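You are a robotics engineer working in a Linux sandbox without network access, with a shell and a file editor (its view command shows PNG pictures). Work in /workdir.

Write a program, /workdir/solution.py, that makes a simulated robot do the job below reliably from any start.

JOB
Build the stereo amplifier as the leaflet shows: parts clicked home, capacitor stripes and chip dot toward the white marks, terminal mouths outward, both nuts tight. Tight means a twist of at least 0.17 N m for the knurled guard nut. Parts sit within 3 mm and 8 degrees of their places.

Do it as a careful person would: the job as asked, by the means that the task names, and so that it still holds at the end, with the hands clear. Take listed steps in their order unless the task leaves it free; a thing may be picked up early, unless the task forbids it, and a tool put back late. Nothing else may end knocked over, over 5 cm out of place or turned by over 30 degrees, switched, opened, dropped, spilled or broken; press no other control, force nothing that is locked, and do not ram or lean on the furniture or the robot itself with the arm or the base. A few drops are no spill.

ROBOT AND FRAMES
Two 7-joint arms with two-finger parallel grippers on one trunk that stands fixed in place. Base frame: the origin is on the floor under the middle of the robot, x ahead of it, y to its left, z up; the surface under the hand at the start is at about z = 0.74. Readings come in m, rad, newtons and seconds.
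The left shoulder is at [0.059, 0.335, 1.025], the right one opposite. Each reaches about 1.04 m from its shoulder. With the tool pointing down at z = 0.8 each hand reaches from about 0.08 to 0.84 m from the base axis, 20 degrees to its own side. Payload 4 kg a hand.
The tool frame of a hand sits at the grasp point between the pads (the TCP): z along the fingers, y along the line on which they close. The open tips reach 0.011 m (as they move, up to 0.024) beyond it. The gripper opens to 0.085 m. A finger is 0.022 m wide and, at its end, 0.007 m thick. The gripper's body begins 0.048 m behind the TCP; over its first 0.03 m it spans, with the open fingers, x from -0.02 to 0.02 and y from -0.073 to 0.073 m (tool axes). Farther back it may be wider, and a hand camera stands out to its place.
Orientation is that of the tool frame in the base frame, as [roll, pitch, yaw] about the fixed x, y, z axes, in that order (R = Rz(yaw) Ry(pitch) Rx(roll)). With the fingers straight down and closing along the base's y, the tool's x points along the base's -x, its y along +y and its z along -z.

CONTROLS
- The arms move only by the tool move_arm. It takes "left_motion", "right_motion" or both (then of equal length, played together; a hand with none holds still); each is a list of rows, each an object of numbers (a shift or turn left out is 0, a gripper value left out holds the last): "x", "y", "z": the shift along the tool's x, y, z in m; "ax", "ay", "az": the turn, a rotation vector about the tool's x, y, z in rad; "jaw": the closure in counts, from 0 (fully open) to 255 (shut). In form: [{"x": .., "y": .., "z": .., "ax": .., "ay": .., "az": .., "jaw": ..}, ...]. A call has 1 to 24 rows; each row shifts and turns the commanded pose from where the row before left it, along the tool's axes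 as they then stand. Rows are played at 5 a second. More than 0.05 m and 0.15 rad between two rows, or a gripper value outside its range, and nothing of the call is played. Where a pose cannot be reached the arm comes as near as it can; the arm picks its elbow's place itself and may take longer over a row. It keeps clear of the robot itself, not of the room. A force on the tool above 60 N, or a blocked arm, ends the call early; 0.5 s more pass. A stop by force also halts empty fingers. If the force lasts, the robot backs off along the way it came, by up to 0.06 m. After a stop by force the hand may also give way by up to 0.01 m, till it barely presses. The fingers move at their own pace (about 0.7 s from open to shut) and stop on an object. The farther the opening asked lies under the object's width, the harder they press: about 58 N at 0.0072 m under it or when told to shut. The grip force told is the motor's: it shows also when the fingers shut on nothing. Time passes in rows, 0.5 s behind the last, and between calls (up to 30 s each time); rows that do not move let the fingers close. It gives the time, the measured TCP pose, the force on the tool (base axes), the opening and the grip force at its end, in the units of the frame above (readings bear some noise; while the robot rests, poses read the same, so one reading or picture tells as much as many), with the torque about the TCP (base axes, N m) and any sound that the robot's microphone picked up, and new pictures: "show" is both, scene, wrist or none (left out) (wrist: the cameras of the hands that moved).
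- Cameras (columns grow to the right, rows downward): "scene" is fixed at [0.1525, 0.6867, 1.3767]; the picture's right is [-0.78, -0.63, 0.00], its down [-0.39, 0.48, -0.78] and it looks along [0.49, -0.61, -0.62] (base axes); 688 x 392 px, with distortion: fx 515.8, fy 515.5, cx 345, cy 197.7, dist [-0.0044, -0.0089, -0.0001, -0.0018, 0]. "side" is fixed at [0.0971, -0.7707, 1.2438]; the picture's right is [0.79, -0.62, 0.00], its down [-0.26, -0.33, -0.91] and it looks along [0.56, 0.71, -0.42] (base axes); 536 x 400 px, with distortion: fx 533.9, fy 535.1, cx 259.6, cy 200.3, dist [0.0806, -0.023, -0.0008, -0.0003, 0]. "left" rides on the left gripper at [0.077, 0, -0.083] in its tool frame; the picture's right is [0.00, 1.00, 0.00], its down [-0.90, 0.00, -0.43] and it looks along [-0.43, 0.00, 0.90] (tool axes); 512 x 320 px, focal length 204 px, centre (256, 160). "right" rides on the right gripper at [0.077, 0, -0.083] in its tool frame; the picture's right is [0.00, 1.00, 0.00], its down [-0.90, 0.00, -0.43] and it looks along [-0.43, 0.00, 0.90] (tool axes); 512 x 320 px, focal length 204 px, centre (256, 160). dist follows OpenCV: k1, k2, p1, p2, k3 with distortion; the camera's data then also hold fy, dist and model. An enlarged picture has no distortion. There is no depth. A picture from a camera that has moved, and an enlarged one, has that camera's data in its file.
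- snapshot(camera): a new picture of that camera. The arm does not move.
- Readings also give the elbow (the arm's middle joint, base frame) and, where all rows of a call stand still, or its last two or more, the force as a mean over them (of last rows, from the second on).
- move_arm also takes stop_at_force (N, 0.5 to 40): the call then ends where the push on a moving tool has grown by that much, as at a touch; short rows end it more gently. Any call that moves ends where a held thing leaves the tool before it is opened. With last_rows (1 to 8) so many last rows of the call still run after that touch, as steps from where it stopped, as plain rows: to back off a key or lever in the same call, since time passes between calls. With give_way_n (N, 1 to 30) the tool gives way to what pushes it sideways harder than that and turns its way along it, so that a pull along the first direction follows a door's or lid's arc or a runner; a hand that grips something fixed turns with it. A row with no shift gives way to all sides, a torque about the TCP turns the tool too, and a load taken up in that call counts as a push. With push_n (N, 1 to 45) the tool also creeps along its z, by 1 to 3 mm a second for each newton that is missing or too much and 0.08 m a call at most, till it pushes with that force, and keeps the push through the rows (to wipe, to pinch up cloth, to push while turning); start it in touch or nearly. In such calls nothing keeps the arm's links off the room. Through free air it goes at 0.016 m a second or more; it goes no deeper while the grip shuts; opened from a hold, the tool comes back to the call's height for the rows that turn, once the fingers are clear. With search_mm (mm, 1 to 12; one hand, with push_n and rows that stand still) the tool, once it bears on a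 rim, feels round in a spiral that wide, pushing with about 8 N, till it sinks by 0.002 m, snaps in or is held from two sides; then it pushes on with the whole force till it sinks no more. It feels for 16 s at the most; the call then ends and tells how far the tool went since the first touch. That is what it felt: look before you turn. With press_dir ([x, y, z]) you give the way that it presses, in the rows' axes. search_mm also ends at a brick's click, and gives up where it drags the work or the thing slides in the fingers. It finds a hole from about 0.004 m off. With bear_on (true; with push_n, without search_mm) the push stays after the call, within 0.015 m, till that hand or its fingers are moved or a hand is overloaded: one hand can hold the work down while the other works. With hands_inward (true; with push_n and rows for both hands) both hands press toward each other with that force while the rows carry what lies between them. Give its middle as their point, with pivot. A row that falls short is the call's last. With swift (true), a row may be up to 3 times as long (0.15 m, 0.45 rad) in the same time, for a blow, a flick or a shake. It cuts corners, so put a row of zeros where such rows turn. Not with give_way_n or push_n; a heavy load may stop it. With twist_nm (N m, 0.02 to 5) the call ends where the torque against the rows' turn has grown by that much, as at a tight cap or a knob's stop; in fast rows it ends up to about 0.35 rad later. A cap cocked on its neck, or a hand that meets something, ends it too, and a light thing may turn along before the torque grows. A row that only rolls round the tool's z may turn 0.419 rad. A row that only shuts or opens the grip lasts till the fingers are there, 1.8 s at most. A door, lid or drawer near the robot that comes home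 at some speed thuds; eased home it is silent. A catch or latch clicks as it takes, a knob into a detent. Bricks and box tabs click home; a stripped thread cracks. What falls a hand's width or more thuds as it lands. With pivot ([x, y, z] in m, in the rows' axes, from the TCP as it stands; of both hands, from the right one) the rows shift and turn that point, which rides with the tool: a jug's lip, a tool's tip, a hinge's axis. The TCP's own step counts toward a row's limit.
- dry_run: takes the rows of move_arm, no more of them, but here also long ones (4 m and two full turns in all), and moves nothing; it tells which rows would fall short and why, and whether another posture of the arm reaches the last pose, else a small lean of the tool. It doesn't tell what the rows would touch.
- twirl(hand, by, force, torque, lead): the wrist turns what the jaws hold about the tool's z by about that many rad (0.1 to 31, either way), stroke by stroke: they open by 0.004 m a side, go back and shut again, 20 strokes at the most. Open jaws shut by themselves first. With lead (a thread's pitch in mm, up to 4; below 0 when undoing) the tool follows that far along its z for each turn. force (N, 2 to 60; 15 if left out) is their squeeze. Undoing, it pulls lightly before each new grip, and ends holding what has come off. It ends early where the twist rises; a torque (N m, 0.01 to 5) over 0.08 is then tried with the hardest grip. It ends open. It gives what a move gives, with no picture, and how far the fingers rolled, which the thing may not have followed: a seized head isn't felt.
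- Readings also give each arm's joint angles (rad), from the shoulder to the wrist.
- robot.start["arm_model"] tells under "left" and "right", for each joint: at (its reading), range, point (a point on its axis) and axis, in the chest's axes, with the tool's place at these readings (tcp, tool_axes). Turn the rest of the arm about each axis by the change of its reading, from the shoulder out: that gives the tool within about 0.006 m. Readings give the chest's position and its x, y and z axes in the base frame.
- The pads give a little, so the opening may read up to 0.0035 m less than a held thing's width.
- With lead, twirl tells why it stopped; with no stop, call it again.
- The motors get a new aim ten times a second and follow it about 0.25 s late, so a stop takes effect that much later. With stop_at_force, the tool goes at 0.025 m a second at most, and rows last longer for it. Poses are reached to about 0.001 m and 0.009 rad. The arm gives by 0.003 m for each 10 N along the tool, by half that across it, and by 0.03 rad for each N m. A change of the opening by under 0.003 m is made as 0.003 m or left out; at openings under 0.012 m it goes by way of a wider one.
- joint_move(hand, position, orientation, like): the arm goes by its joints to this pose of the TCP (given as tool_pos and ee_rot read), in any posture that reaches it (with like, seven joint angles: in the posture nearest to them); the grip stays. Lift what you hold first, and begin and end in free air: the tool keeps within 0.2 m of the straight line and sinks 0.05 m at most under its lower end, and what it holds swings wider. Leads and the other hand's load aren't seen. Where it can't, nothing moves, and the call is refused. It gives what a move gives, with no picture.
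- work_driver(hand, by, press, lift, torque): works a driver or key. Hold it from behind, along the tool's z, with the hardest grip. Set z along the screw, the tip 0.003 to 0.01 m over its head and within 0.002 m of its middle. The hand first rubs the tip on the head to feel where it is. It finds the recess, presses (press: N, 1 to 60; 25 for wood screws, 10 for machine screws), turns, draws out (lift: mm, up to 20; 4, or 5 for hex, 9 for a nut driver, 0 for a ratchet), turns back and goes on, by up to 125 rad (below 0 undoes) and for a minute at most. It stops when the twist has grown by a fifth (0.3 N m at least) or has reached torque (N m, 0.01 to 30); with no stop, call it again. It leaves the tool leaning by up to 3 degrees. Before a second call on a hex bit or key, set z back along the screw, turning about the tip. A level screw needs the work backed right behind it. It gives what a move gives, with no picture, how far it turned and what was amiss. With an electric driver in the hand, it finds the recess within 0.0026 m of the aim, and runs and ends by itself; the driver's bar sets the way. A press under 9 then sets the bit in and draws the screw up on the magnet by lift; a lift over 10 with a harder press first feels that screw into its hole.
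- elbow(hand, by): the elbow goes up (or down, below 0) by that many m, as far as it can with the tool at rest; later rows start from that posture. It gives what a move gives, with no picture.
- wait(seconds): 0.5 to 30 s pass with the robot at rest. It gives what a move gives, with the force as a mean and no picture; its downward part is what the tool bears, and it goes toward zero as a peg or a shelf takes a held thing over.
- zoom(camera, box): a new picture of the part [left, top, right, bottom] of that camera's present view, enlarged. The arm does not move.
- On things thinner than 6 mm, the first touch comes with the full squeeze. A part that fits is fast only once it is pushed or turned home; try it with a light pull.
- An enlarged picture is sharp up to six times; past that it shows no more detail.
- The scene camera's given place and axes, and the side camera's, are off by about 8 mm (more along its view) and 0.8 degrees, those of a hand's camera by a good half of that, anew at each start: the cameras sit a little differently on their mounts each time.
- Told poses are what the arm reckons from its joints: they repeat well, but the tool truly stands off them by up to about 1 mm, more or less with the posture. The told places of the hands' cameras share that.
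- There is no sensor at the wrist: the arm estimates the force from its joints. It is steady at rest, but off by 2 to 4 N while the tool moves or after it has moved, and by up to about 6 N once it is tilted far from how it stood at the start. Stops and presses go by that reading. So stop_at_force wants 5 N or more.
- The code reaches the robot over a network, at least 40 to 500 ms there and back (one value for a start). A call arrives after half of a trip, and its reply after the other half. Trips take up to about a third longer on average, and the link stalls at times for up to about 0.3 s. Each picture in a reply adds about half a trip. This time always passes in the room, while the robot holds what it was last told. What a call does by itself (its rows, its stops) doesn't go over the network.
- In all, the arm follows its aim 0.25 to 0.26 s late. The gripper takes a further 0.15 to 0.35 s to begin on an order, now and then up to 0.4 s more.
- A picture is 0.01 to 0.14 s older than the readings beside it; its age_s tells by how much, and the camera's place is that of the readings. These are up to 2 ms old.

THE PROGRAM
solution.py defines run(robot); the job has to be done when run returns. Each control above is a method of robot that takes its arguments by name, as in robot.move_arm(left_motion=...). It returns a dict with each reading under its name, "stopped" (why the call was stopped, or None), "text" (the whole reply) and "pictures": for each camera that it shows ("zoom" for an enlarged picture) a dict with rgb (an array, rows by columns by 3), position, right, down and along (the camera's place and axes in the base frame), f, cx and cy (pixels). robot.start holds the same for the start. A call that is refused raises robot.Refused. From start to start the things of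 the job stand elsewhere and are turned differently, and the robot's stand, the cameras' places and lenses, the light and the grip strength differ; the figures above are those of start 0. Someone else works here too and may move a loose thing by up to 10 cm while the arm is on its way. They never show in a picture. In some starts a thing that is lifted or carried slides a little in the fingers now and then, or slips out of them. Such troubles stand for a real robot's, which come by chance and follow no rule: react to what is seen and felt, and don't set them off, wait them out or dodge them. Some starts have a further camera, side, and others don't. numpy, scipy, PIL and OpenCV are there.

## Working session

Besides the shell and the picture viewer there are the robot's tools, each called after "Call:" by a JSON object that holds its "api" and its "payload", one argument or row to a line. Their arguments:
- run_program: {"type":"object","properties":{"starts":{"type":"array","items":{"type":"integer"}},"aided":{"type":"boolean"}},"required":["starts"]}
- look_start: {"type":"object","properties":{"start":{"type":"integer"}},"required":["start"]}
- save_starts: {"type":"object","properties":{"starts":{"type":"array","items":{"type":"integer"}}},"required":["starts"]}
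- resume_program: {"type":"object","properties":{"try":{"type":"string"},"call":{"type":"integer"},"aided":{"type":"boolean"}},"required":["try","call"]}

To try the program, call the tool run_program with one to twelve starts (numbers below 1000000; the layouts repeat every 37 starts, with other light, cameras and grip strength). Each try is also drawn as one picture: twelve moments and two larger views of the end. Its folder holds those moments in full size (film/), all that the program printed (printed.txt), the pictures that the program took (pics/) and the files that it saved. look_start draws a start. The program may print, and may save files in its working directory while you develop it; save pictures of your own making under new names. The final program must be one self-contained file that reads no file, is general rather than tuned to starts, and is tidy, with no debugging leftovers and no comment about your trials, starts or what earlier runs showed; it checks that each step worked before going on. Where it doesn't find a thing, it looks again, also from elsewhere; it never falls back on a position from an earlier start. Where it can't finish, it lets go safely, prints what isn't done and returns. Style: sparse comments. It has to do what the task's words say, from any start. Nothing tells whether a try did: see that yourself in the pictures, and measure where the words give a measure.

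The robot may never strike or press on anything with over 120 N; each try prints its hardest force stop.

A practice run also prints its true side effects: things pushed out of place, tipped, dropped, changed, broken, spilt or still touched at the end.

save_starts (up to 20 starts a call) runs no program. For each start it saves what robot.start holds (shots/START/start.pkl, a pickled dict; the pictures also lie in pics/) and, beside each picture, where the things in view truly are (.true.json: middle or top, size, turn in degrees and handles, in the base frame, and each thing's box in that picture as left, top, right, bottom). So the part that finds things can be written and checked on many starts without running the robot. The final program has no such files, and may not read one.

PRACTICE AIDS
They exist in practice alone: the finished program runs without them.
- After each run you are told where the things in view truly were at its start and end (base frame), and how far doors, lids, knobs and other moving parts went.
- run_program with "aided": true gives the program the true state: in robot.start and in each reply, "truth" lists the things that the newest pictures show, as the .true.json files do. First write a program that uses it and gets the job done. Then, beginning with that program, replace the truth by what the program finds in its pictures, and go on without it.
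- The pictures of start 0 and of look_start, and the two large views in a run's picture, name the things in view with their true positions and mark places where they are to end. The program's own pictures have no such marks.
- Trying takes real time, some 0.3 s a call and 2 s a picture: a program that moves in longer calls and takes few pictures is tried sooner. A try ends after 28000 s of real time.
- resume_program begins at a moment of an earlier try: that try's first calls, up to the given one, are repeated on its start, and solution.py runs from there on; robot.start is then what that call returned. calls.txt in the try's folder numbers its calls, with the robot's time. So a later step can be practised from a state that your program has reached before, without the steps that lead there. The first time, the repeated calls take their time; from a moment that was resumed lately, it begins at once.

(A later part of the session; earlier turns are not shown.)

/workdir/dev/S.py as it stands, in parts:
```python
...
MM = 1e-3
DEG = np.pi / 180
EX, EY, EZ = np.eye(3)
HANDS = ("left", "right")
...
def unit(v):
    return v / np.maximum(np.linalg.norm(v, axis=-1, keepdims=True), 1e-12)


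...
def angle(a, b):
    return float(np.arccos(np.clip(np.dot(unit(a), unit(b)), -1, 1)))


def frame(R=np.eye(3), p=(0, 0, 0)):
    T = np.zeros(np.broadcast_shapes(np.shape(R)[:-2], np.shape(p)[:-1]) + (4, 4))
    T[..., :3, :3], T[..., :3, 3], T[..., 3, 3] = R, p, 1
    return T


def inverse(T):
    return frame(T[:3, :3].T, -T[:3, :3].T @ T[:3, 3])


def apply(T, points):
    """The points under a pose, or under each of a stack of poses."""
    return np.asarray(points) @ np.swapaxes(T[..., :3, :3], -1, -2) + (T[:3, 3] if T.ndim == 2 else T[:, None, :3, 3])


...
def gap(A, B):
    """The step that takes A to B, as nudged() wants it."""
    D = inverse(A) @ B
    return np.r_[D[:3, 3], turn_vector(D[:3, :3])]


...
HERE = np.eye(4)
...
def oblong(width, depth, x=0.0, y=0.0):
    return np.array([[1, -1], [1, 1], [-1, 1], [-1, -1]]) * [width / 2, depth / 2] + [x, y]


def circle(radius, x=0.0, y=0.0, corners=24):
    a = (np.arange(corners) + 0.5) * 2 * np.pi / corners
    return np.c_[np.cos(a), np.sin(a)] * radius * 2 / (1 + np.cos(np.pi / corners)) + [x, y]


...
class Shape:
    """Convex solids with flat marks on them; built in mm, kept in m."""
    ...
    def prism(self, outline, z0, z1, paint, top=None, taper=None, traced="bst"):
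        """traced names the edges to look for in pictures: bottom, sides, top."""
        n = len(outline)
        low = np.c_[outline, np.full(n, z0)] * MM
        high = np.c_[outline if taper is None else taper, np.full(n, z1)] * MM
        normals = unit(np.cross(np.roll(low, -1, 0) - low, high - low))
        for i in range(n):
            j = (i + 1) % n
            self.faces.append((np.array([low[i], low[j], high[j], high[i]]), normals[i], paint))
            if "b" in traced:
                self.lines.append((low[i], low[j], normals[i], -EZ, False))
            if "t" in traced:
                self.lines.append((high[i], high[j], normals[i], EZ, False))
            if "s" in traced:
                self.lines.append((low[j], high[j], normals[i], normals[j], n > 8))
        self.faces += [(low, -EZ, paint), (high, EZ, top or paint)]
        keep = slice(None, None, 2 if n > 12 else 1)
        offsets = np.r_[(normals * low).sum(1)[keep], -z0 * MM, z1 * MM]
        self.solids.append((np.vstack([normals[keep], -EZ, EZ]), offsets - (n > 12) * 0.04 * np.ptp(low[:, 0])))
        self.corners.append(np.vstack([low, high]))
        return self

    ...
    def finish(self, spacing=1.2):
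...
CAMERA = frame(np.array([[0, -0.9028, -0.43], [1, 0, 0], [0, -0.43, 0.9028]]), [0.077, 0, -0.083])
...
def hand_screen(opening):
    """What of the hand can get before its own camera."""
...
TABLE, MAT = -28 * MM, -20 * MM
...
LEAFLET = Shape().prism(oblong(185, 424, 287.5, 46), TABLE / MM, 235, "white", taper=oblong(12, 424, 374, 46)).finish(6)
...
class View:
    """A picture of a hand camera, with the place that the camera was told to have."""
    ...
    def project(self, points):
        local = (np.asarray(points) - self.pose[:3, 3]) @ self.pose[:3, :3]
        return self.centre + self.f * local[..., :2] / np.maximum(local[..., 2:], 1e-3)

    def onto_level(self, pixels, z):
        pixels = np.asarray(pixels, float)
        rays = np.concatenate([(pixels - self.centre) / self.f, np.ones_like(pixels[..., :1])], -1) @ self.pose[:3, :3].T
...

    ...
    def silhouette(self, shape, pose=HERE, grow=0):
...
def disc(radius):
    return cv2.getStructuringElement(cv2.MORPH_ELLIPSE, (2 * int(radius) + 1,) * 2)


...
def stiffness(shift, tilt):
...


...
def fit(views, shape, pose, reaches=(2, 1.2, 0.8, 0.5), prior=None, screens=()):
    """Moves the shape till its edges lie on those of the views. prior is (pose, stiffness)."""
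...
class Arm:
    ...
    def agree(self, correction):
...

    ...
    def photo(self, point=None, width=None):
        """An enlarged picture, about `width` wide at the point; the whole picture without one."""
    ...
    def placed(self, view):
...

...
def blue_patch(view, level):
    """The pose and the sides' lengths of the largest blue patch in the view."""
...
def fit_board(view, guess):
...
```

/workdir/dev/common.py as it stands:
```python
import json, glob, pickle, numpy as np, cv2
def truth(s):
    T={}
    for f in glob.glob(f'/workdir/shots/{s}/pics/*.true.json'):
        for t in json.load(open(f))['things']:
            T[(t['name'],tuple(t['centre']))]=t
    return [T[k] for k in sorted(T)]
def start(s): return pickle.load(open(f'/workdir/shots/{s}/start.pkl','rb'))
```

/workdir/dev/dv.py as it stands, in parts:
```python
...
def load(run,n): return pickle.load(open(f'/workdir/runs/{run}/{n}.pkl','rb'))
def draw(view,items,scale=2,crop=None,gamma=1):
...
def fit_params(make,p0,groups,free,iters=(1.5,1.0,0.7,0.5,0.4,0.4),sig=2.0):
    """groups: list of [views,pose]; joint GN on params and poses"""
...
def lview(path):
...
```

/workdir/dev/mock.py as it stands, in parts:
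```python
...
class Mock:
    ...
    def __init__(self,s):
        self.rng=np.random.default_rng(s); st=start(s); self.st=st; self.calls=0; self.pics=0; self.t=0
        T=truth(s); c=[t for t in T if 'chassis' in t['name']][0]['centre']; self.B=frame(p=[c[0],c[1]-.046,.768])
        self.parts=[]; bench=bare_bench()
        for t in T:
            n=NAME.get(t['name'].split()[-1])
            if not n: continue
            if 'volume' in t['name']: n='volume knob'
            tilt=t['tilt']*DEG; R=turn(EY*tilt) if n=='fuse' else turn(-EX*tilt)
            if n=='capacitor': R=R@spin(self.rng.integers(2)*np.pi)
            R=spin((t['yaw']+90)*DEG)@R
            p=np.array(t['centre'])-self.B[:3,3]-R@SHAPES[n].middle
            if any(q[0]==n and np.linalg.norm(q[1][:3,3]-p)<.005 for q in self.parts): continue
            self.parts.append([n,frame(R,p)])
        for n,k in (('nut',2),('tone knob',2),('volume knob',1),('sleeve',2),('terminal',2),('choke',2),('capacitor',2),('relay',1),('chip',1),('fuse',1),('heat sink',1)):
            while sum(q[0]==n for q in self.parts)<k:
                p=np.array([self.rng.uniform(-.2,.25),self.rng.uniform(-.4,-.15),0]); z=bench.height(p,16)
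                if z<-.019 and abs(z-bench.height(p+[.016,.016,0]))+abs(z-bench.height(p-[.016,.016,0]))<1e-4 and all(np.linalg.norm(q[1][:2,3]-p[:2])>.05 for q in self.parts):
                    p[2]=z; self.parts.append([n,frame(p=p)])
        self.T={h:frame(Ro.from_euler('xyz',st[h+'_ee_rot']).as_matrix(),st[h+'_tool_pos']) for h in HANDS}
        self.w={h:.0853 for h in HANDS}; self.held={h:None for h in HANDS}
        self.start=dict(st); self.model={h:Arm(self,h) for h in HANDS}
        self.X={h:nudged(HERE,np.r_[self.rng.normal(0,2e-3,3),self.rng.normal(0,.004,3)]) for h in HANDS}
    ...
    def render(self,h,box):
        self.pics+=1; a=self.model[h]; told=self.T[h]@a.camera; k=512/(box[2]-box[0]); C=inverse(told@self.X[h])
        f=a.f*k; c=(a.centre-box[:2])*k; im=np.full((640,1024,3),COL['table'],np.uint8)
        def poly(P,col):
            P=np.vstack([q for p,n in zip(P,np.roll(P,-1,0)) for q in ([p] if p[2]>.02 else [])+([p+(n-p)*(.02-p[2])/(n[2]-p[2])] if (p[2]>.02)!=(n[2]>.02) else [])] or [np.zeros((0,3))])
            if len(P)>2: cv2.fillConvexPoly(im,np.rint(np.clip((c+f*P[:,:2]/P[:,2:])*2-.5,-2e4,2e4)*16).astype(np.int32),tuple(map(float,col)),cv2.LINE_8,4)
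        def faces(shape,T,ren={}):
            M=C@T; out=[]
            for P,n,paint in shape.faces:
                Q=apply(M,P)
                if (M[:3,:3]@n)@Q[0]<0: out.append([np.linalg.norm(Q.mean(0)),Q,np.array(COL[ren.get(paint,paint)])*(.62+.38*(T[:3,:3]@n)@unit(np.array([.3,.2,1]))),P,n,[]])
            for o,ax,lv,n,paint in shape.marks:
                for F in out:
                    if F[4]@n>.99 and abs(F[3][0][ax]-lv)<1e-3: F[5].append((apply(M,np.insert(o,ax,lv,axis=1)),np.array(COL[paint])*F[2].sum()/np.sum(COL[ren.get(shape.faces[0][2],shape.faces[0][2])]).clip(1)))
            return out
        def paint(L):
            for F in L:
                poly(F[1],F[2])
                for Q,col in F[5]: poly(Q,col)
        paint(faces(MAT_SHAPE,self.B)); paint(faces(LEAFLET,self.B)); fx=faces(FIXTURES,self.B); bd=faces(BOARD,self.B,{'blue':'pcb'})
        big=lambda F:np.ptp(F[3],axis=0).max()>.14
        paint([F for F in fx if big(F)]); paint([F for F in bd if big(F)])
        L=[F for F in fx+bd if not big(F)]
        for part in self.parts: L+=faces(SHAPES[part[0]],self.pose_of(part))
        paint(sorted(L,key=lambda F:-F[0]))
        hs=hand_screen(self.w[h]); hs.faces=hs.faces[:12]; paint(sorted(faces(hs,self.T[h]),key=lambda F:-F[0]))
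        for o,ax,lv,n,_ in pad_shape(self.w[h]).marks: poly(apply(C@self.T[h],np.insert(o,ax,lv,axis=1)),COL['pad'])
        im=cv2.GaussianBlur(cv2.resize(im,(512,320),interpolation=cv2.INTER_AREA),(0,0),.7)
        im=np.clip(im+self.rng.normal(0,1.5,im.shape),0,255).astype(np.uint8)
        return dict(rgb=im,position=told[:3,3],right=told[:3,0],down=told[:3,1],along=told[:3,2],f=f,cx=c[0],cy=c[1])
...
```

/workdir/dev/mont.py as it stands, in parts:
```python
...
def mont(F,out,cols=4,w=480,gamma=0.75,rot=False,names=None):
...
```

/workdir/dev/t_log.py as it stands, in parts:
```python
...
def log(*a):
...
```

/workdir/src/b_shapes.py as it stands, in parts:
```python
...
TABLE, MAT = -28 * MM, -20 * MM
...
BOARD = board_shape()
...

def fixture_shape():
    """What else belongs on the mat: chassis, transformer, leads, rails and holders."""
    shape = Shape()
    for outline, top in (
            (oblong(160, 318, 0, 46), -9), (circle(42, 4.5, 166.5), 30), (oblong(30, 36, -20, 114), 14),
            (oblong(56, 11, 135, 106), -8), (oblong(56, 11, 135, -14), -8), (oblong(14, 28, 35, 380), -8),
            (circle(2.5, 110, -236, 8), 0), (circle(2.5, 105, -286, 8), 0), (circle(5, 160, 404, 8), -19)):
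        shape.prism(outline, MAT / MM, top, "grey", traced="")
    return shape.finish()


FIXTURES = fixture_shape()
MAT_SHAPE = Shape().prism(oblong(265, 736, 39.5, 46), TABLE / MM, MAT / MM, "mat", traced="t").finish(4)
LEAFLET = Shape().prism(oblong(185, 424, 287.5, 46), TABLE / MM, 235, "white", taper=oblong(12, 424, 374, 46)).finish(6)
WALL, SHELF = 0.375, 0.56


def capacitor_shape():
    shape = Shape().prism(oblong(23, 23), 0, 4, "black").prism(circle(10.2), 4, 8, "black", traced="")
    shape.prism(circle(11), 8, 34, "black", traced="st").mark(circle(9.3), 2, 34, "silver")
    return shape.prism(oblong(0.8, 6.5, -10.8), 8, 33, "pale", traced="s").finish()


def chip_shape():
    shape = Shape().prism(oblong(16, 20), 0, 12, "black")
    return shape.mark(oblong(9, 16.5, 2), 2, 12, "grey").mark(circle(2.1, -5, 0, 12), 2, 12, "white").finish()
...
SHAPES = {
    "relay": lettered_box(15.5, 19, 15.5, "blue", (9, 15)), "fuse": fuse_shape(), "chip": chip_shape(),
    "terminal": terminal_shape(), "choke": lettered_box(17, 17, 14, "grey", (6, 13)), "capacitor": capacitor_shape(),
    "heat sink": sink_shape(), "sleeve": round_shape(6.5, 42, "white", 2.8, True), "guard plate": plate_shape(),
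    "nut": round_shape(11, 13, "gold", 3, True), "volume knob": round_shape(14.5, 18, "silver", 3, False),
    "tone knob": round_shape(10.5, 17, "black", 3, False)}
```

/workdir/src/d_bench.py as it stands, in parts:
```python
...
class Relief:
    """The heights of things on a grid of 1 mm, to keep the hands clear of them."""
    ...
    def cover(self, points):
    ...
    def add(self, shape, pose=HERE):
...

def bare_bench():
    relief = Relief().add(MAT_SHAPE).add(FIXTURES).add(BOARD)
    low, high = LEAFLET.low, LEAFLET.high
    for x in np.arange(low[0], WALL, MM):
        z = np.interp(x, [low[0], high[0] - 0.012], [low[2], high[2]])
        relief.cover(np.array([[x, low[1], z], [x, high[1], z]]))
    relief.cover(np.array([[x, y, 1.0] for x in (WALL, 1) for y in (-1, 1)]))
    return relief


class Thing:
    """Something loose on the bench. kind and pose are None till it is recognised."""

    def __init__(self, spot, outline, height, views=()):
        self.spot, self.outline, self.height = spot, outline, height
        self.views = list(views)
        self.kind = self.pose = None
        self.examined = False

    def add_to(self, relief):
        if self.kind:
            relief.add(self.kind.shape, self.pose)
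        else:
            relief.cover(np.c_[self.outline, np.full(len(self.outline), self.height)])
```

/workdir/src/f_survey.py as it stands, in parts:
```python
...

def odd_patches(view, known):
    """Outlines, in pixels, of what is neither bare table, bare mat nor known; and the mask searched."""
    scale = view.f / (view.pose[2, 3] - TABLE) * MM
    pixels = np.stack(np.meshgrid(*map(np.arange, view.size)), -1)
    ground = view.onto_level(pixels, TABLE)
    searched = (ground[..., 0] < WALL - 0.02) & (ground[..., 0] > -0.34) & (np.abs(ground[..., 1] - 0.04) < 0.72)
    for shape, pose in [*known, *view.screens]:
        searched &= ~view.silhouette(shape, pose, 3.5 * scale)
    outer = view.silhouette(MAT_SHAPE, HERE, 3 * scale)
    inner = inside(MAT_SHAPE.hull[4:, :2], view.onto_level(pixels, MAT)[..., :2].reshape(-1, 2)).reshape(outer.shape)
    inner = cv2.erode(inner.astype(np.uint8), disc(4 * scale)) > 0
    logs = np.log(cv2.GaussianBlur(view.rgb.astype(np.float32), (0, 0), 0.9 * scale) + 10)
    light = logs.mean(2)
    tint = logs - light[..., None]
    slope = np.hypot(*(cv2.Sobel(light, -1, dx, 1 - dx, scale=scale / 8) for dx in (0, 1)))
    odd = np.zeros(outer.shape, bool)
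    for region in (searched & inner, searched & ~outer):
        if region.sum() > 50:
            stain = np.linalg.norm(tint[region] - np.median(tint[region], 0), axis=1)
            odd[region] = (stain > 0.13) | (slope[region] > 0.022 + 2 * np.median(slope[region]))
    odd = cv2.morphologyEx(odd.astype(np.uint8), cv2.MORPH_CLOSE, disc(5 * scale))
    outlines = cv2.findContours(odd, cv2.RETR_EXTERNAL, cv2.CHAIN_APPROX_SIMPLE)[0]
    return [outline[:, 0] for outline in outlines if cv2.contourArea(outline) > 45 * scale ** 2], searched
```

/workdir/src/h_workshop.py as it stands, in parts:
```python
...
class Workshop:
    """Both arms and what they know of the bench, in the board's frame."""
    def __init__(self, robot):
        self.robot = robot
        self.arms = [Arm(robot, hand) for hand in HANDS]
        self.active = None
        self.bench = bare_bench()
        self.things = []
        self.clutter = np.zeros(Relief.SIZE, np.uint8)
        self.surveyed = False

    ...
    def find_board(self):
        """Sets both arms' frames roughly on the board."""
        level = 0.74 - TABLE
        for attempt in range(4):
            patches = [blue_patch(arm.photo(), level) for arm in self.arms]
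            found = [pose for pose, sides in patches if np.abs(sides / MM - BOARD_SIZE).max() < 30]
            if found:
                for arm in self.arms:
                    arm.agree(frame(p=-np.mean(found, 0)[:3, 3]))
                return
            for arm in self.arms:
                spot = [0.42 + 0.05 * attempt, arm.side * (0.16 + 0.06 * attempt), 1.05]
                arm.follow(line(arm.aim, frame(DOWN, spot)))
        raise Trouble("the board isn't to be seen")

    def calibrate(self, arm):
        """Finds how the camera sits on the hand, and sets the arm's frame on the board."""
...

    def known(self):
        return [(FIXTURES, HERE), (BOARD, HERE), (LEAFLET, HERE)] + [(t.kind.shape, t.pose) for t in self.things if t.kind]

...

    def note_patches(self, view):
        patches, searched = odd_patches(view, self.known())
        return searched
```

View /tmp/a.png

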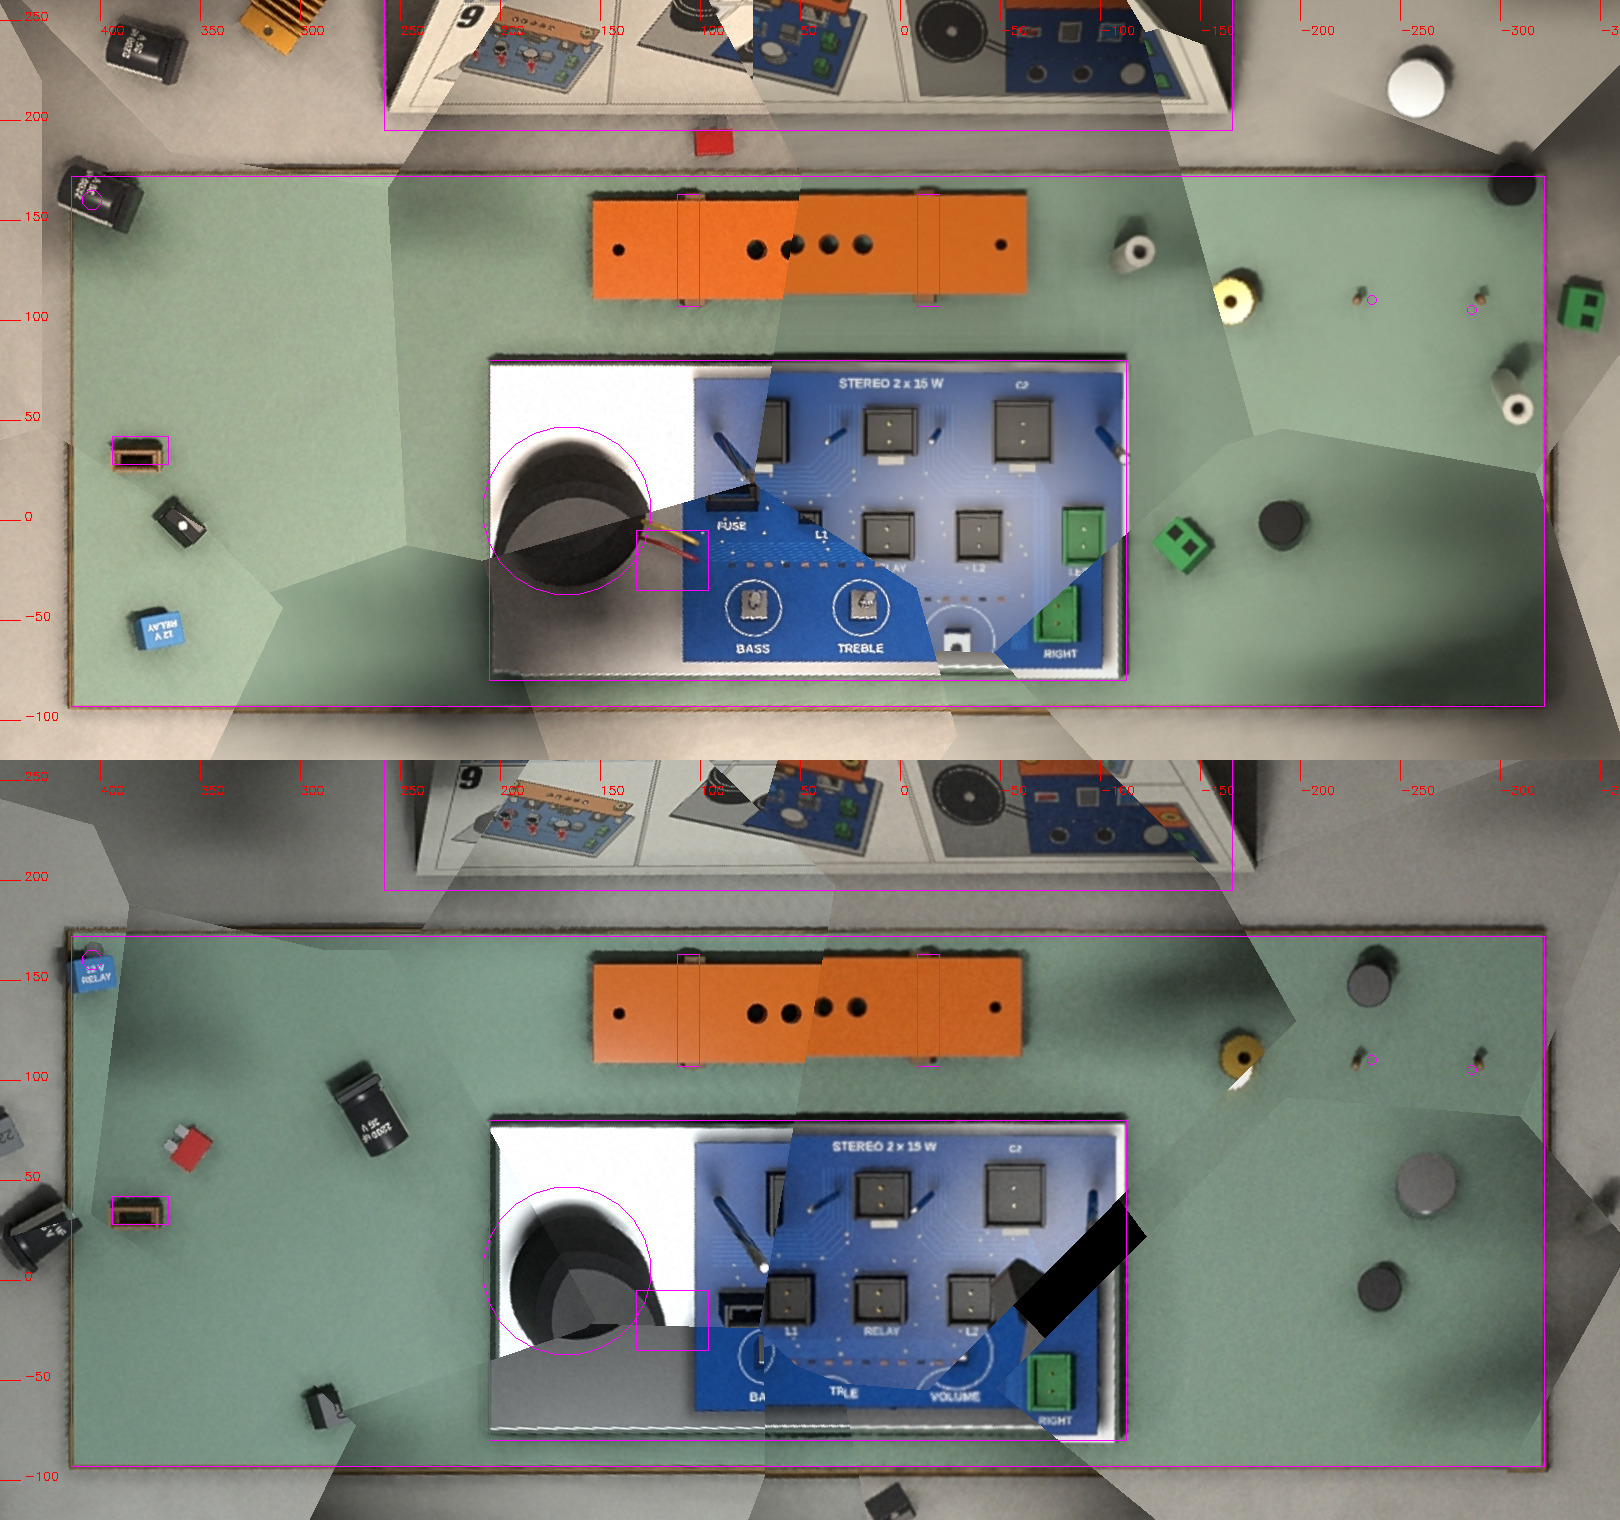

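```bash
cd /workdir/dev; cat > q.py <<'E'
from dv import *
from common import *
from mont import mont
runs=['010_start22','010_start10','010_start5']
ims=[];GG=[]
for run in runs:
    vs=[lview(f) for f in sorted(glob.glob(f'/workdir/runs/{run}/sv_*.pkl'))]
    cs=[lview(f) for f in sorted(glob.glob(f'/workdir/runs/{run}/cal_*.pkl'))]
    GG.append([vs,HERE.copy(),(HERE,stiffness(1e-6,1e-6))])
    ims+=sorted(vs,key=lambda v:np.linalg.norm(v.onto_level(v.size/2,-.02)-[.2,.25,0]))[:1]+sorted(vs,key=lambda v:np.linalg.norm(v.onto_level(v.size/2,-.02)-[.2,-.2,0]))[:1]+sorted(vs,key=lambda v:np.linalg.norm(v.onto_level(v.size/2,-.02)-[0,.17,0]))[:1]
def tr(p): return Shape().prism(circle(p['r'],p['x'],p['y']),-9,p['z'],'m',traced='tb').finish(2)
t=fit_params(tr,dict(r=36,x=4.5,y=163,z=25),GG,['r','x','y','z'],iters=(8,6,4,3,2,1.5),sig=5)
def pg(p):
    s=Shape()
    for k in 'ab': s.prism(circle(p['r'],p[k+'x'],p[k+'y'],12),-20,p['z'],'m',traced='st')
    return s.finish(1)
g=fit_params(pg,dict(r=2.2,ax=115,ay=-229,bx=115,by=-289,z=-5),GG,['ax','ay','bx','by','z','r'],iters=(4,3,2,1.5,1),sig=5)
def sl(p): return Shape().prism(oblong(p['w'],p['l'],p['x'],p['y']),-20,p['z'],'m',traced='t').finish(1)
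s=fit_params(sl,dict(w=11,l=26,x=36,y=381,z=-8),GG,['x','y','z','w','l'],iters=(4,3,2,1.5,1),sig=5)
mont([draw(v,[(tr(t),HERE),(pg(g),HERE),(sl(s),HERE),(LEAFLET,HERE)],2) for v in ims],'/tmp/a.png',3,640,1)
E
python3 q.py
```

```text
r=36.87 x=0.08 y=162.62 z=25.06
ax=113.95(±0.07) ay=-229.86 bx=114.38 by=-290.07 z=-7.84(±0.17) r=2.00
x=34.66 y=380.63 z=-9.04(±0.06) w=9.12 l=24.56(±0.09)
```

View /tmp/a.png

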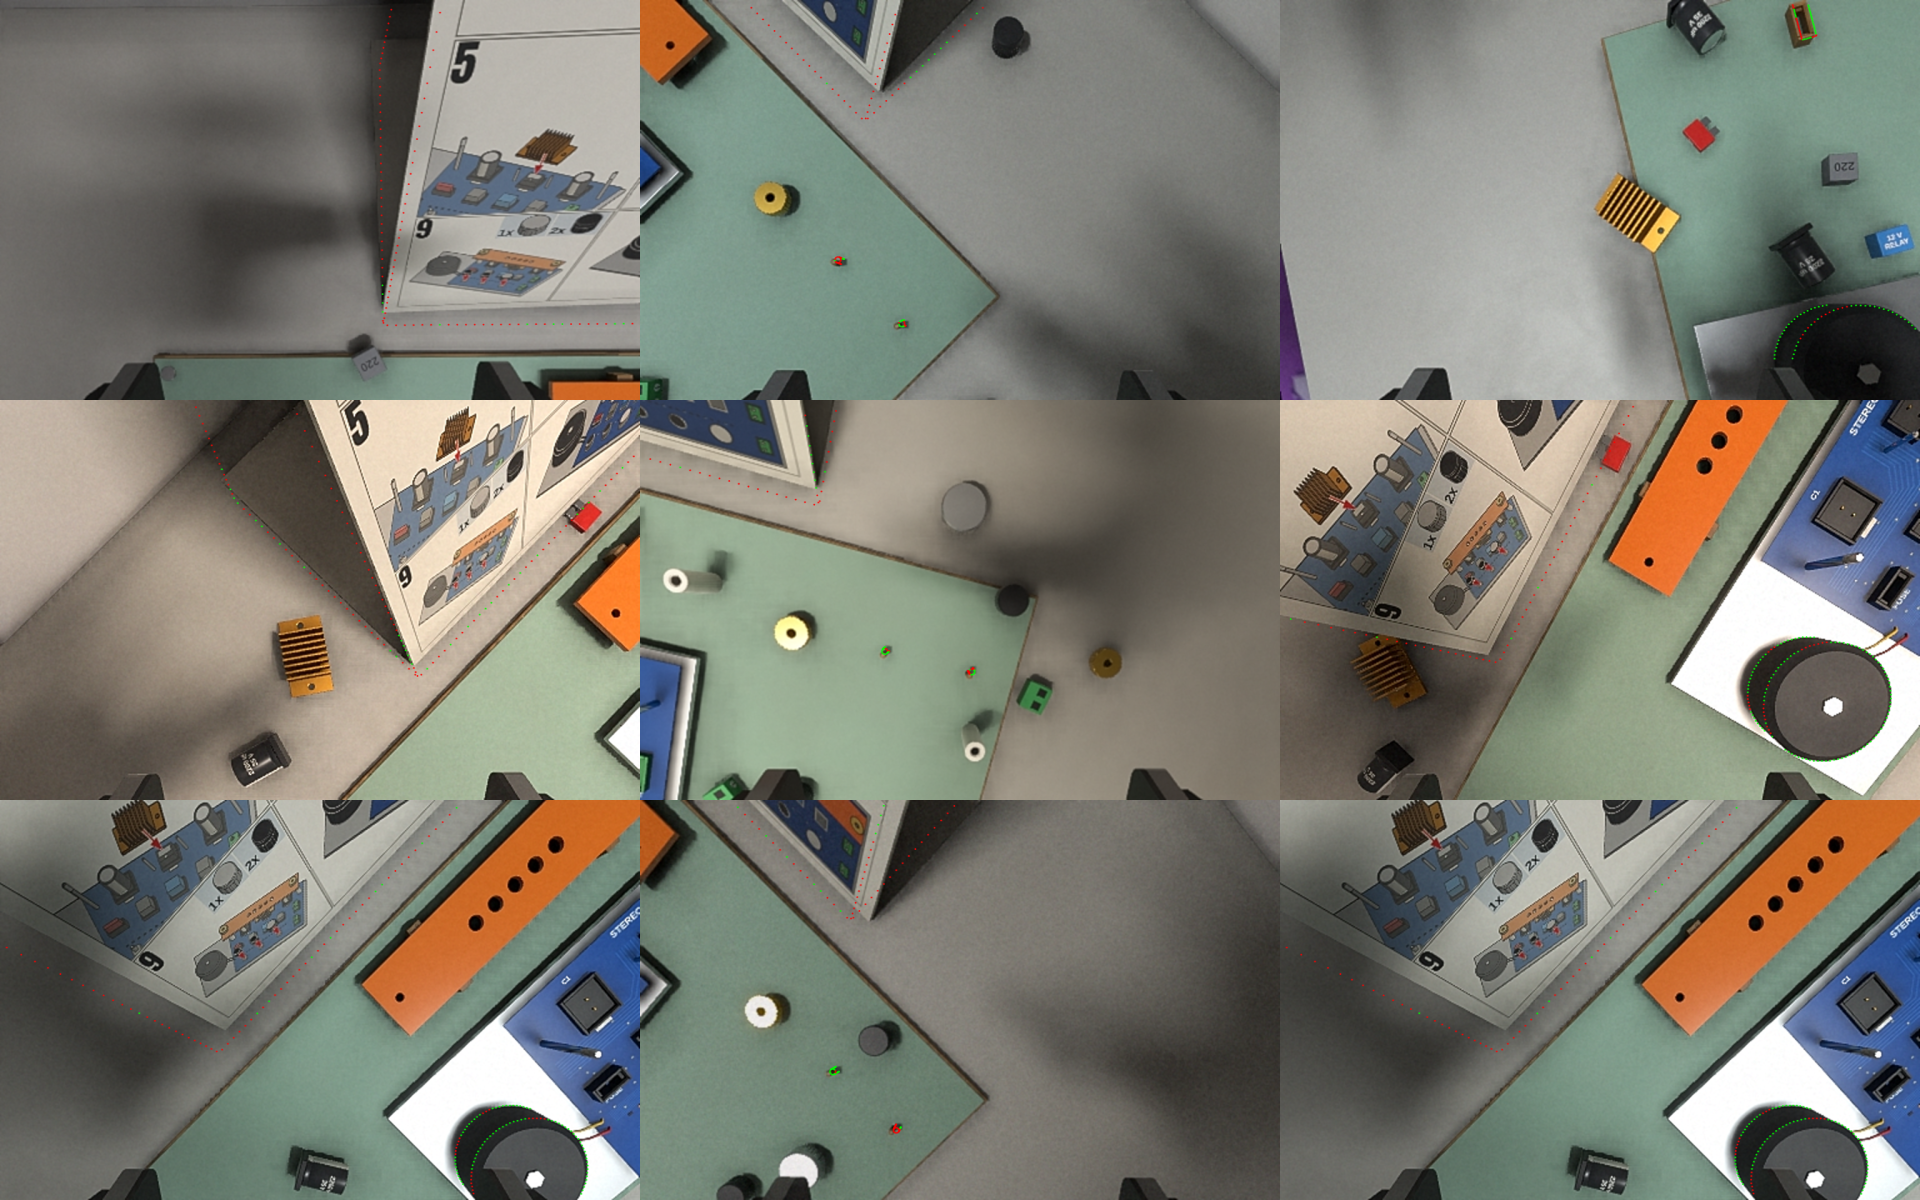

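```bash
cd /workdir/dev; cat > q.py <<'E'
from dv import *
from common import *
from mont import mont
def sheet(p):
    return Shape().prism(oblong(p['d'],p['w'],p['d']/2),0,p['h'],'w',taper=oblong(.5,p['w'],p['d'])).finish(5.93)
def sheet(p):
    s=Shape(); w=p['w']/2; n=unit(np.array([-p['h'],0,p['d']]))
    c=np.array([[0,-w,0],[0,w,0],[p['d'],w,p['h']],[p['d'],-w,p['h']]])*MM
    s.lines=[(a,b,n,n,False) for a,b in zip(c,np.roll(c,-1,0))]; s.corners=[c]; return s.finish(5.93)
p0=dict(w=420,d=150,h=256); GG=[]
for s in range(0,37):
    vs=[]
    for h in HANDS:
        v=View(start(s)['pictures'][h]); v.screens=[(hand_screen(.085),v.told@inverse(CAMERA))]
        f=fit_board(v,blue_patch(v,.768)[0]); B=inverse(f.pose)
        v.pose=B@v.pose; v.screens=[(v.screens[0][0],B@v.screens[0][1])]; vs.append(v)
    sh=sheet(p0)
    fs=[fit(vs,sh,T,(10,6,4,3),(T,stiffness([.01,.01,.002],[.002,.02,.03]))) for y in (16,31,46,61,76) for x in (195,205,215) for T in [frame(p=[x*MM,y*MM,TABLE])]]
    f=max(fs,key=lambda f:f.support); GG.append([vs,f.pose]); print(s,round(f.support,2),(gap(HERE,f.pose)/np.repeat([MM,DEG],3)).round(1))
p=fit_params(sheet,p0,GG,['w','h'],iters=(8,6,4,3),sig=5)
mont([draw(G[0][0],[(sheet(p),G[1])],2) for G in GG[:6]],'/tmp/a.png',3,640,1)
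E
python3 q.py
```

```text
0 0.87 [ 2.081e+02  3.220e+01 -2.680e+01 -1.500e+00 -1.200e+00 -1.000e-01]
1 0.91 [207.8  38.2 -21.6   0.4  -1.3  -1. ]
2 0.96 [ 2.115e+02  2.770e+01 -2.560e+01 -1.100e+00 -8.000e-01  2.000e-01]
3 0.9 [ 2.246e+02  7.000e+01 -4.180e+01  1.600e+00 -2.000e+00  1.000e-01]
4 0.94 [207.   46.9 -23.7  -0.8  -0.6  -1.1]
5 0.96 [199.3  31.4 -18.   -0.    0.2  -0.3]
6 0.79 [195.7  79.  -13.8  -1.7  16.9  -2.7]
7 0.95 [ 2.047e+02  4.590e+01 -2.170e+01  1.000e-01 -1.000e-01  3.000e-01]
8 0.93 [ 2.004e+02  4.490e+01 -1.860e+01 -1.000e-01  6.000e-01 -4.000e-01]
9 0.87 [ 2.022e+02  4.610e+01 -2.010e+01 -0.000e+00  3.300e+00 -1.000e-01]
10 0.95 [204.5  46.4 -23.   -0.4   0.7  -0.5]
11 0.97 [205.2  46.3 -23.8   0.9  -1.2   0.7]
12 0.9 [204.6  45.3 -22.3   0.6  -0.6   0.7]
13 0.98 [203.8  75.8 -21.3   0.3  -0.6  -1. ]
14 0.83 [203.1  44.  -24.1   1.   -1.1   2.5]
15 0.92 [ 1.958e+02  5.260e+01 -2.420e+01 -2.000e-01 -8.000e-01 -1.000e-01]
16 0.86 [219.3  36.7 -37.5   1.4  -1.3   3.8]
17 0.88 [ 2.154e+02  6.380e+01 -2.760e+01  2.000e-01  3.100e+00  2.300e+00]
18 0.94 [197.3  56.8 -16.8  -0.5   1.1  -0.5]
19 0.87 [206.2  61.8 -26.9  -1.2   0.   -0.4]
20 0.94 [ 1.921e+02  5.790e+01 -2.110e+01 -1.000e-01  3.000e-01  2.000e-01]
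21 0.85 [215.9  44.3 -34.7   0.5  -3.    3. ]
22 0.95 [210.9  49.1 -22.2  -0.4   2.    1.4]
23 0.96 [ 2.089e+02  4.660e+01 -2.170e+01  4.000e-01 -1.600e+00  1.000e-01]
24 0.91 [199.4  19.5 -19.4   0.2  -0.3   1.1]
25 0.92 [205.   77.3 -20.4   0.3  -0.8  -0.7]
26 0.93 [202.9  17.  -24.7   0.3  -0.9   2.5]
27 0.93 [ 2.038e+02  4.630e+01 -2.160e+01 -0.000e+00 -2.000e-01 -2.000e-01]
28 0.87 [204.   45.9 -24.8   0.8  -1.4   0.8]
29 0.96 [206.2  46.  -23.   -0.5  -0.7  -0.6]
30 0.92 [214.1  29.9 -26.8   1.1  -0.8   0.7]
31 0.96 [ 2.193e+02  3.810e+01 -3.210e+01  1.000e-01  0.000e+00  1.900e+00]
32 0.97 [ 2.028e+02  4.540e+01 -2.160e+01  2.000e-01 -4.000e-01 -1.000e-01]
33 0.9 [204.2  46.3 -21.5   0.3  -1.2  -0. ]
34 0.9 [ 2.257e+02  3.820e+01 -3.740e+01  2.000e-01 -1.200e+00  1.200e+00]
35 0.97 [ 1.991e+02  4.210e+01 -2.170e+01  1.000e-01 -3.000e-01 -5.000e-01]
36 0.98 [201.6  53.  -27.1  -0.   -0.   -1.5]
w=420.75 h=254.79(±4.72)
```

```bash
cd /workdir; python3 - <<'E'
s=open('/workdir/src/b_shapes.py').read()
a=s.index("def fixture_shape"); b=s.index("def capacitor_shape")
s=s[:a]+'''def fixture_shape():
    """What else belongs on the mat: chassis, transformer, leads, rails and holders."""
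    shape = Shape()
    for outline, top in (
            (oblong(160, 318, 0, 46), -9), (circle(37.5, 0, 163), 26), (circle(6, 0, 163, 8), 30), (oblong(26, 30, -16, 114), 12),
            (oblong(56, 11, 135, 106), -8), (oblong(56, 11, 135, -14), -8), (oblong(12, 27, 35, 381), -8),
            (circle(2.2, 114, -230, 8), -7), (circle(2.2, 114, -290, 8), -7), (circle(5, 163, 403, 8), -19.5)):
        shape.prism(outline, MAT / MM, top, "grey", traced="")
    return shape.finish()


def leaflet_shape():
    """A wedge from the leaflet's foot to the wall, traced on the sheet's rim."""
    shape = Shape().prism(oblong(180, 421, 90), 0, 258, "white", taper=oblong(30, 421, 165), traced="")
    rim, normal, _ = shape.faces[2]
    shape.lines += [(a, b, normal, normal, False) for a, b in zip(rim, np.roll(rim, -1, 0))]
    return shape.finish(6)


FIXTURES, LEAFLET = fixture_shape(), leaflet_shape()
MAT_SHAPE = Shape().prism(oblong(270, 738, 40, 46), TABLE / MM, MAT / MM, "mat").finish(4)
WALL, SHELF = 0.375, 0.56


'''+s[b:]
open('/workdir/src/b_shapes.py','w').write(s)
s=open('/workdir/src/d_bench.py').read()
a=s.index("def bare_bench"); b=s.index("class Thing")
s=s[:a]+'''def bare_bench(leaflet):
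    relief = Relief().add(MAT_SHAPE).add(FIXTURES).add(BOARD)
    for x in np.arange(0, 180, 0.7):
        z = min(x / 150, 1) * 258 + 5
        relief.cover(apply(leaflet, np.array([[x - 2, -215, z], [x - 2, 215, z]]) * MM))
    relief.cover(np.array([[x, y, 1.0] for x in (WALL, 1) for y in (-1, 1)]))
    return relief


class Thing:
    """Something loose on the bench. kind and pose are None till it is recognised."""

    def __init__(self, spot, outline=None, view=None, doubt=0.0):
        self.spot, self.outline, self.glimpse, self.doubt = spot, outline, view, doubt
        self.kind = self.pose = None
        self.examined = False

    def add_to(self, relief):
        if self.kind:
            relief.add(self.kind.shape, self.pose)
        else:
            relief.cover(np.c_[self.outline, np.full(len(self.outline), MAT + 0.044)])
'''
open('/workdir/src/d_bench.py','w').write(s)
s=open('/workdir/src/f_survey.py').read()
a=s.index("def odd_patches")
s=s[:a]+'''def fit_leaflet(views):
    starts = [frame(p=[x, y, TABLE + 0.002]) for x in (0.198, 0.21) for y in np.arange(0.001, 0.1, 0.015)]
    fits = [fit(views, LEAFLET, T, (10, 6, 4, 3), (T, stiffness([0.01, 0.01, 1e-4], [1e-4, 0.001, 0.01]))) for T in starts]
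    return max(fits, key=lambda f: f.support)


Patch = namedtuple("Patch", "pixels area cut tint")


def odd_patches(view, known):
    """What in the view is neither bare table, bare mat nor known."""
    scale = view.scale(view.onto_level(view.size / 2, TABLE)) * MM
    pixels = np.stack(np.meshgrid(*map(np.arange, view.size)), -1)
    x, y, _ = np.moveaxis(view.onto_level(pixels, TABLE), 2, 0)
    searched = (x < WALL - 0.025) & (x > -0.34) & (np.abs(y - 0.04) < 0.72)
    for shape, pose in [*known, *view.screens]:
        searched &= ~view.silhouette(shape, pose, 3.5 * scale)
    outer = view.silhouette(MAT_SHAPE, HERE, 3 * scale)
    off_middle = np.abs(view.onto_level(pixels, MAT) - MAT_SHAPE.middle)[..., :2]
    inner = (off_middle < (MAT_SHAPE.high - MAT_SHAPE.middle)[:2] - 0.005).all(2)
    image = cv2.GaussianBlur(view.rgb.astype(np.float32), (0, 0), 0.8 * scale) + 3
    light = image.mean(2)
    tint = np.log(image / light[..., None])
    slope = np.hypot(*(cv2.Sobel(light, -1, dx, 1 - dx, scale=scale / 8) for dx in (0, 1)))
    stain, odd = np.zeros_like(light), np.zeros_like(inner)
    for region in (searched & inner, searched & ~outer):
        if region.sum() > 50:
            stain[region] = np.linalg.norm(tint[region] - np.median(tint[region], 0), axis=1)
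            noise = 2.2 * np.median(slope[region])
            odd |= region & ((stain > 0.12 + 5 / light) | (slope > 0.03 * light + noise))
    odd = cv2.morphologyEx(odd.astype(np.uint8), cv2.MORPH_CLOSE, disc(4 * scale))
    odd = cv2.drawContours(odd, cv2.findContours(odd, cv2.RETR_EXTERNAL, cv2.CHAIN_APPROX_NONE)[0], -1, 1, -1)
    count, labels = cv2.connectedComponents(cv2.morphologyEx(odd, cv2.MORPH_OPEN, disc(2.6 * scale)))
    border = cv2.erode(searched.astype(np.uint8), disc(2), borderValue=0) == 0
    masks = (labels == k for k in range(1, count))
    return [Patch(pixels[m], m.sum() / scale ** 2, border[m].any(), np.median(stain[m])) for m in masks if m.sum() > 45 * scale ** 2]
'''
open('/workdir/src/f_survey.py','w').write(s)
s=open('/workdir/src/h_workshop.py').read()
s=s.replace('''        self.bench = bare_bench()
        self.things = []
        self.clutter = np.zeros(Relief.SIZE, np.uint8)
''','''        self.leaflet = frame(p=[0.2, 0.046, TABLE])
        self.bench = bare_bench(self.leaflet)
        self.things = []
        self.clutter = np.zeros(Relief.SIZE, np.uint8)
''')
s=s.replace('''            patches = [blue_patch(arm.photo(), level) for arm in self.arms]
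''','''            views = [arm.photo() for arm in self.arms]
            patches = [blue_patch(view, level) for view in views]
''')
s=s.replace('''                    arm.agree(frame(p=-np.mean(found, 0)[:3, 3]))
                return
''','''                    arm.agree(frame(p=-np.mean(found, 0)[:3, 3]))
                return views
''')
s=s.replace('''    def known(self):
        return [(FIXTURES, HERE), (BOARD, HERE), (LEAFLET, HERE)]''','''    def get_bearings(self):
        views = self.find_board()
        for arm, view in zip(self.arms, views):
            self.calibrate(arm)
            view.told = arm.agreed @ view.told
            arm.placed(view)
        seen = fit_leaflet(views)
        log('leaflet', seen.support, gap(HERE, seen.pose) / np.repeat([MM, DEG], 3)); pickle.dump((seen.pose, [a.agreed for a in self.arms]), open('frames.pkl', 'wb'))
        if seen.support > 0.5:
            self.leaflet = seen.pose
            self.bench = bare_bench(self.leaflet)

    def known(self):
        return [(FIXTURES, HERE), (BOARD, HERE), (LEAFLET, self.leaflet)]''')
a=s.index("    def note_patches")
s=s[:a]+'''    def note_patches(self, view):
        for patch in odd_patches(view, self.known()):
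            points = view.onto_level(patch.pixels, MAT + 0.004)
            spot = points.mean(0)
            if patch.tint > 0.3 and (patch.area > 4500 or patch.cut and abs(spot[1] - 0.04) > 0.5):
                self.note_clutter(points)
            elif patch.area < 6000:
                outline = cv2.convexHull(points[:, :2].astype(np.float32))[:, 0]
                thing = Thing(spot, outline, view, patch.cut + angle(view.pose[:3, 3] - spot, EZ))
                twins = [t for t in self.things if not t.kind and np.linalg.norm((t.spot - spot)[:2]) < 0.02]
                if all(thing.doubt < twin.doubt for twin in twins):
                    self.things = [t for t in self.things if t not in twins] + [thing]

    def note_clutter(self, points):
        """Large things such as cloths are taken for steep heaps."""
        cells = self.bench.cells(points)
        self.clutter[cells[:, 0], cells[:, 1]] = 1
        self.clutter = cv2.morphologyEx(self.clutter, cv2.MORPH_CLOSE, np.ones((9, 9)))
        depth = cv2.distanceTransform(self.clutter, cv2.DIST_L2, 3) * MM
        heap = np.where(depth > 0, TABLE + np.minimum(0.03 + 2 * depth, 0.115), TABLE)
        self.bench = Relief(np.maximum(self.bench.heights, heap).astype(np.float32))
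'''
open('/workdir/src/h_workshop.py','w').write(s)
s=open('/workdir/dev/mock.py').read()
s=s.replace("bench=bare_bench()","self.leaf=frame(p=[.204,.046+self.rng.uniform(-.03,.03),TABLE+.002]); bench=bare_bench(self.leaf)").replace("faces(LEAFLET,self.B)","faces(LEAFLET,self.B@self.leaf)")
open('/workdir/dev/mock.py','w').write(s)
E
cd dev; python3 build.py; cat > evalsv.py <<'E'
from dv import *
from common import *
from mont import mont
import sys,os,types
tiles=[];names=[]
for run in sys.argv[1:]:
    run=os.path.basename(run.rstrip('/')); s=int(run.split('start')[1])%37
    vs=[lview(f) for f in sorted(glob.glob(f'/workdir/runs/{run}/sv_*.pkl'))]
    w=Workshop.__new__(Workshop); w.things=[]; w.clutter=np.zeros(Relief.SIZE,np.uint8)
    w.leaflet=load(run,'frames')[0] if os.path.exists(f'/workdir/runs/{run}/frames.pkl') else fit_leaflet(vs).pose
    w.bench=bare_bench(w.leaflet)
    pl=Thing(np.zeros(3)); pl.kind=types.SimpleNamespace(shape=SHAPES['guard plate']); pl.pose=frame(p=[.135,.046,-.008]); w.things.append(pl)
    for v in vs: w.note_patches(v)
    T=truth(s); c=[t for t in T if 'chassis' in t['name']][0]['centre']; b=np.array([c[0],c[1]-.046,.768])
    used=set(); miss=[]; err=[]
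    for t in T:
        if 'chassis' in t['name'] or 'plate' in t['name']: continue
        d=[np.linalg.norm((x.spot-(t['centre']-b))[:2]) for x in w.things]; k=int(np.argmin(d))
        if d[k]>.02: miss.append((t['name'],(t['centre']-b).round(3)))
        else: used.add(k); err.append(d[k])
    print(run,len(vs),'things',len(w.things)-1,'maxerr',round(max(err)*1e3),'miss',miss)
    for k,x in enumerate(w.things):
        if k and k not in used:
            v=x.glimpse; im=v.rgb[...,::-1].copy(); cv2.polylines(im,[v.project(np.c_[x.outline,np.full(len(x.outline),MAT+.004)]).astype(np.int32)],True,(0,0,255))
            tiles.append(cv2.getRectSubPix(im,(100,100),tuple(map(float,v.project(x.spot))))); names.append(f'{s} {x.spot[0]*1e3:.0f} {x.spot[1]*1e3:.0f}')
mont(tiles,'/tmp/a.png',14,130,.8,names=names)
E
python3 evalsv.py ../runs/010_*
```

```text
010_start10 15 things 30 maxerr 10 miss []
010_start22 12 things 29 maxerr 15 miss []
010_start5 14 things 26 maxerr 6 miss []
```

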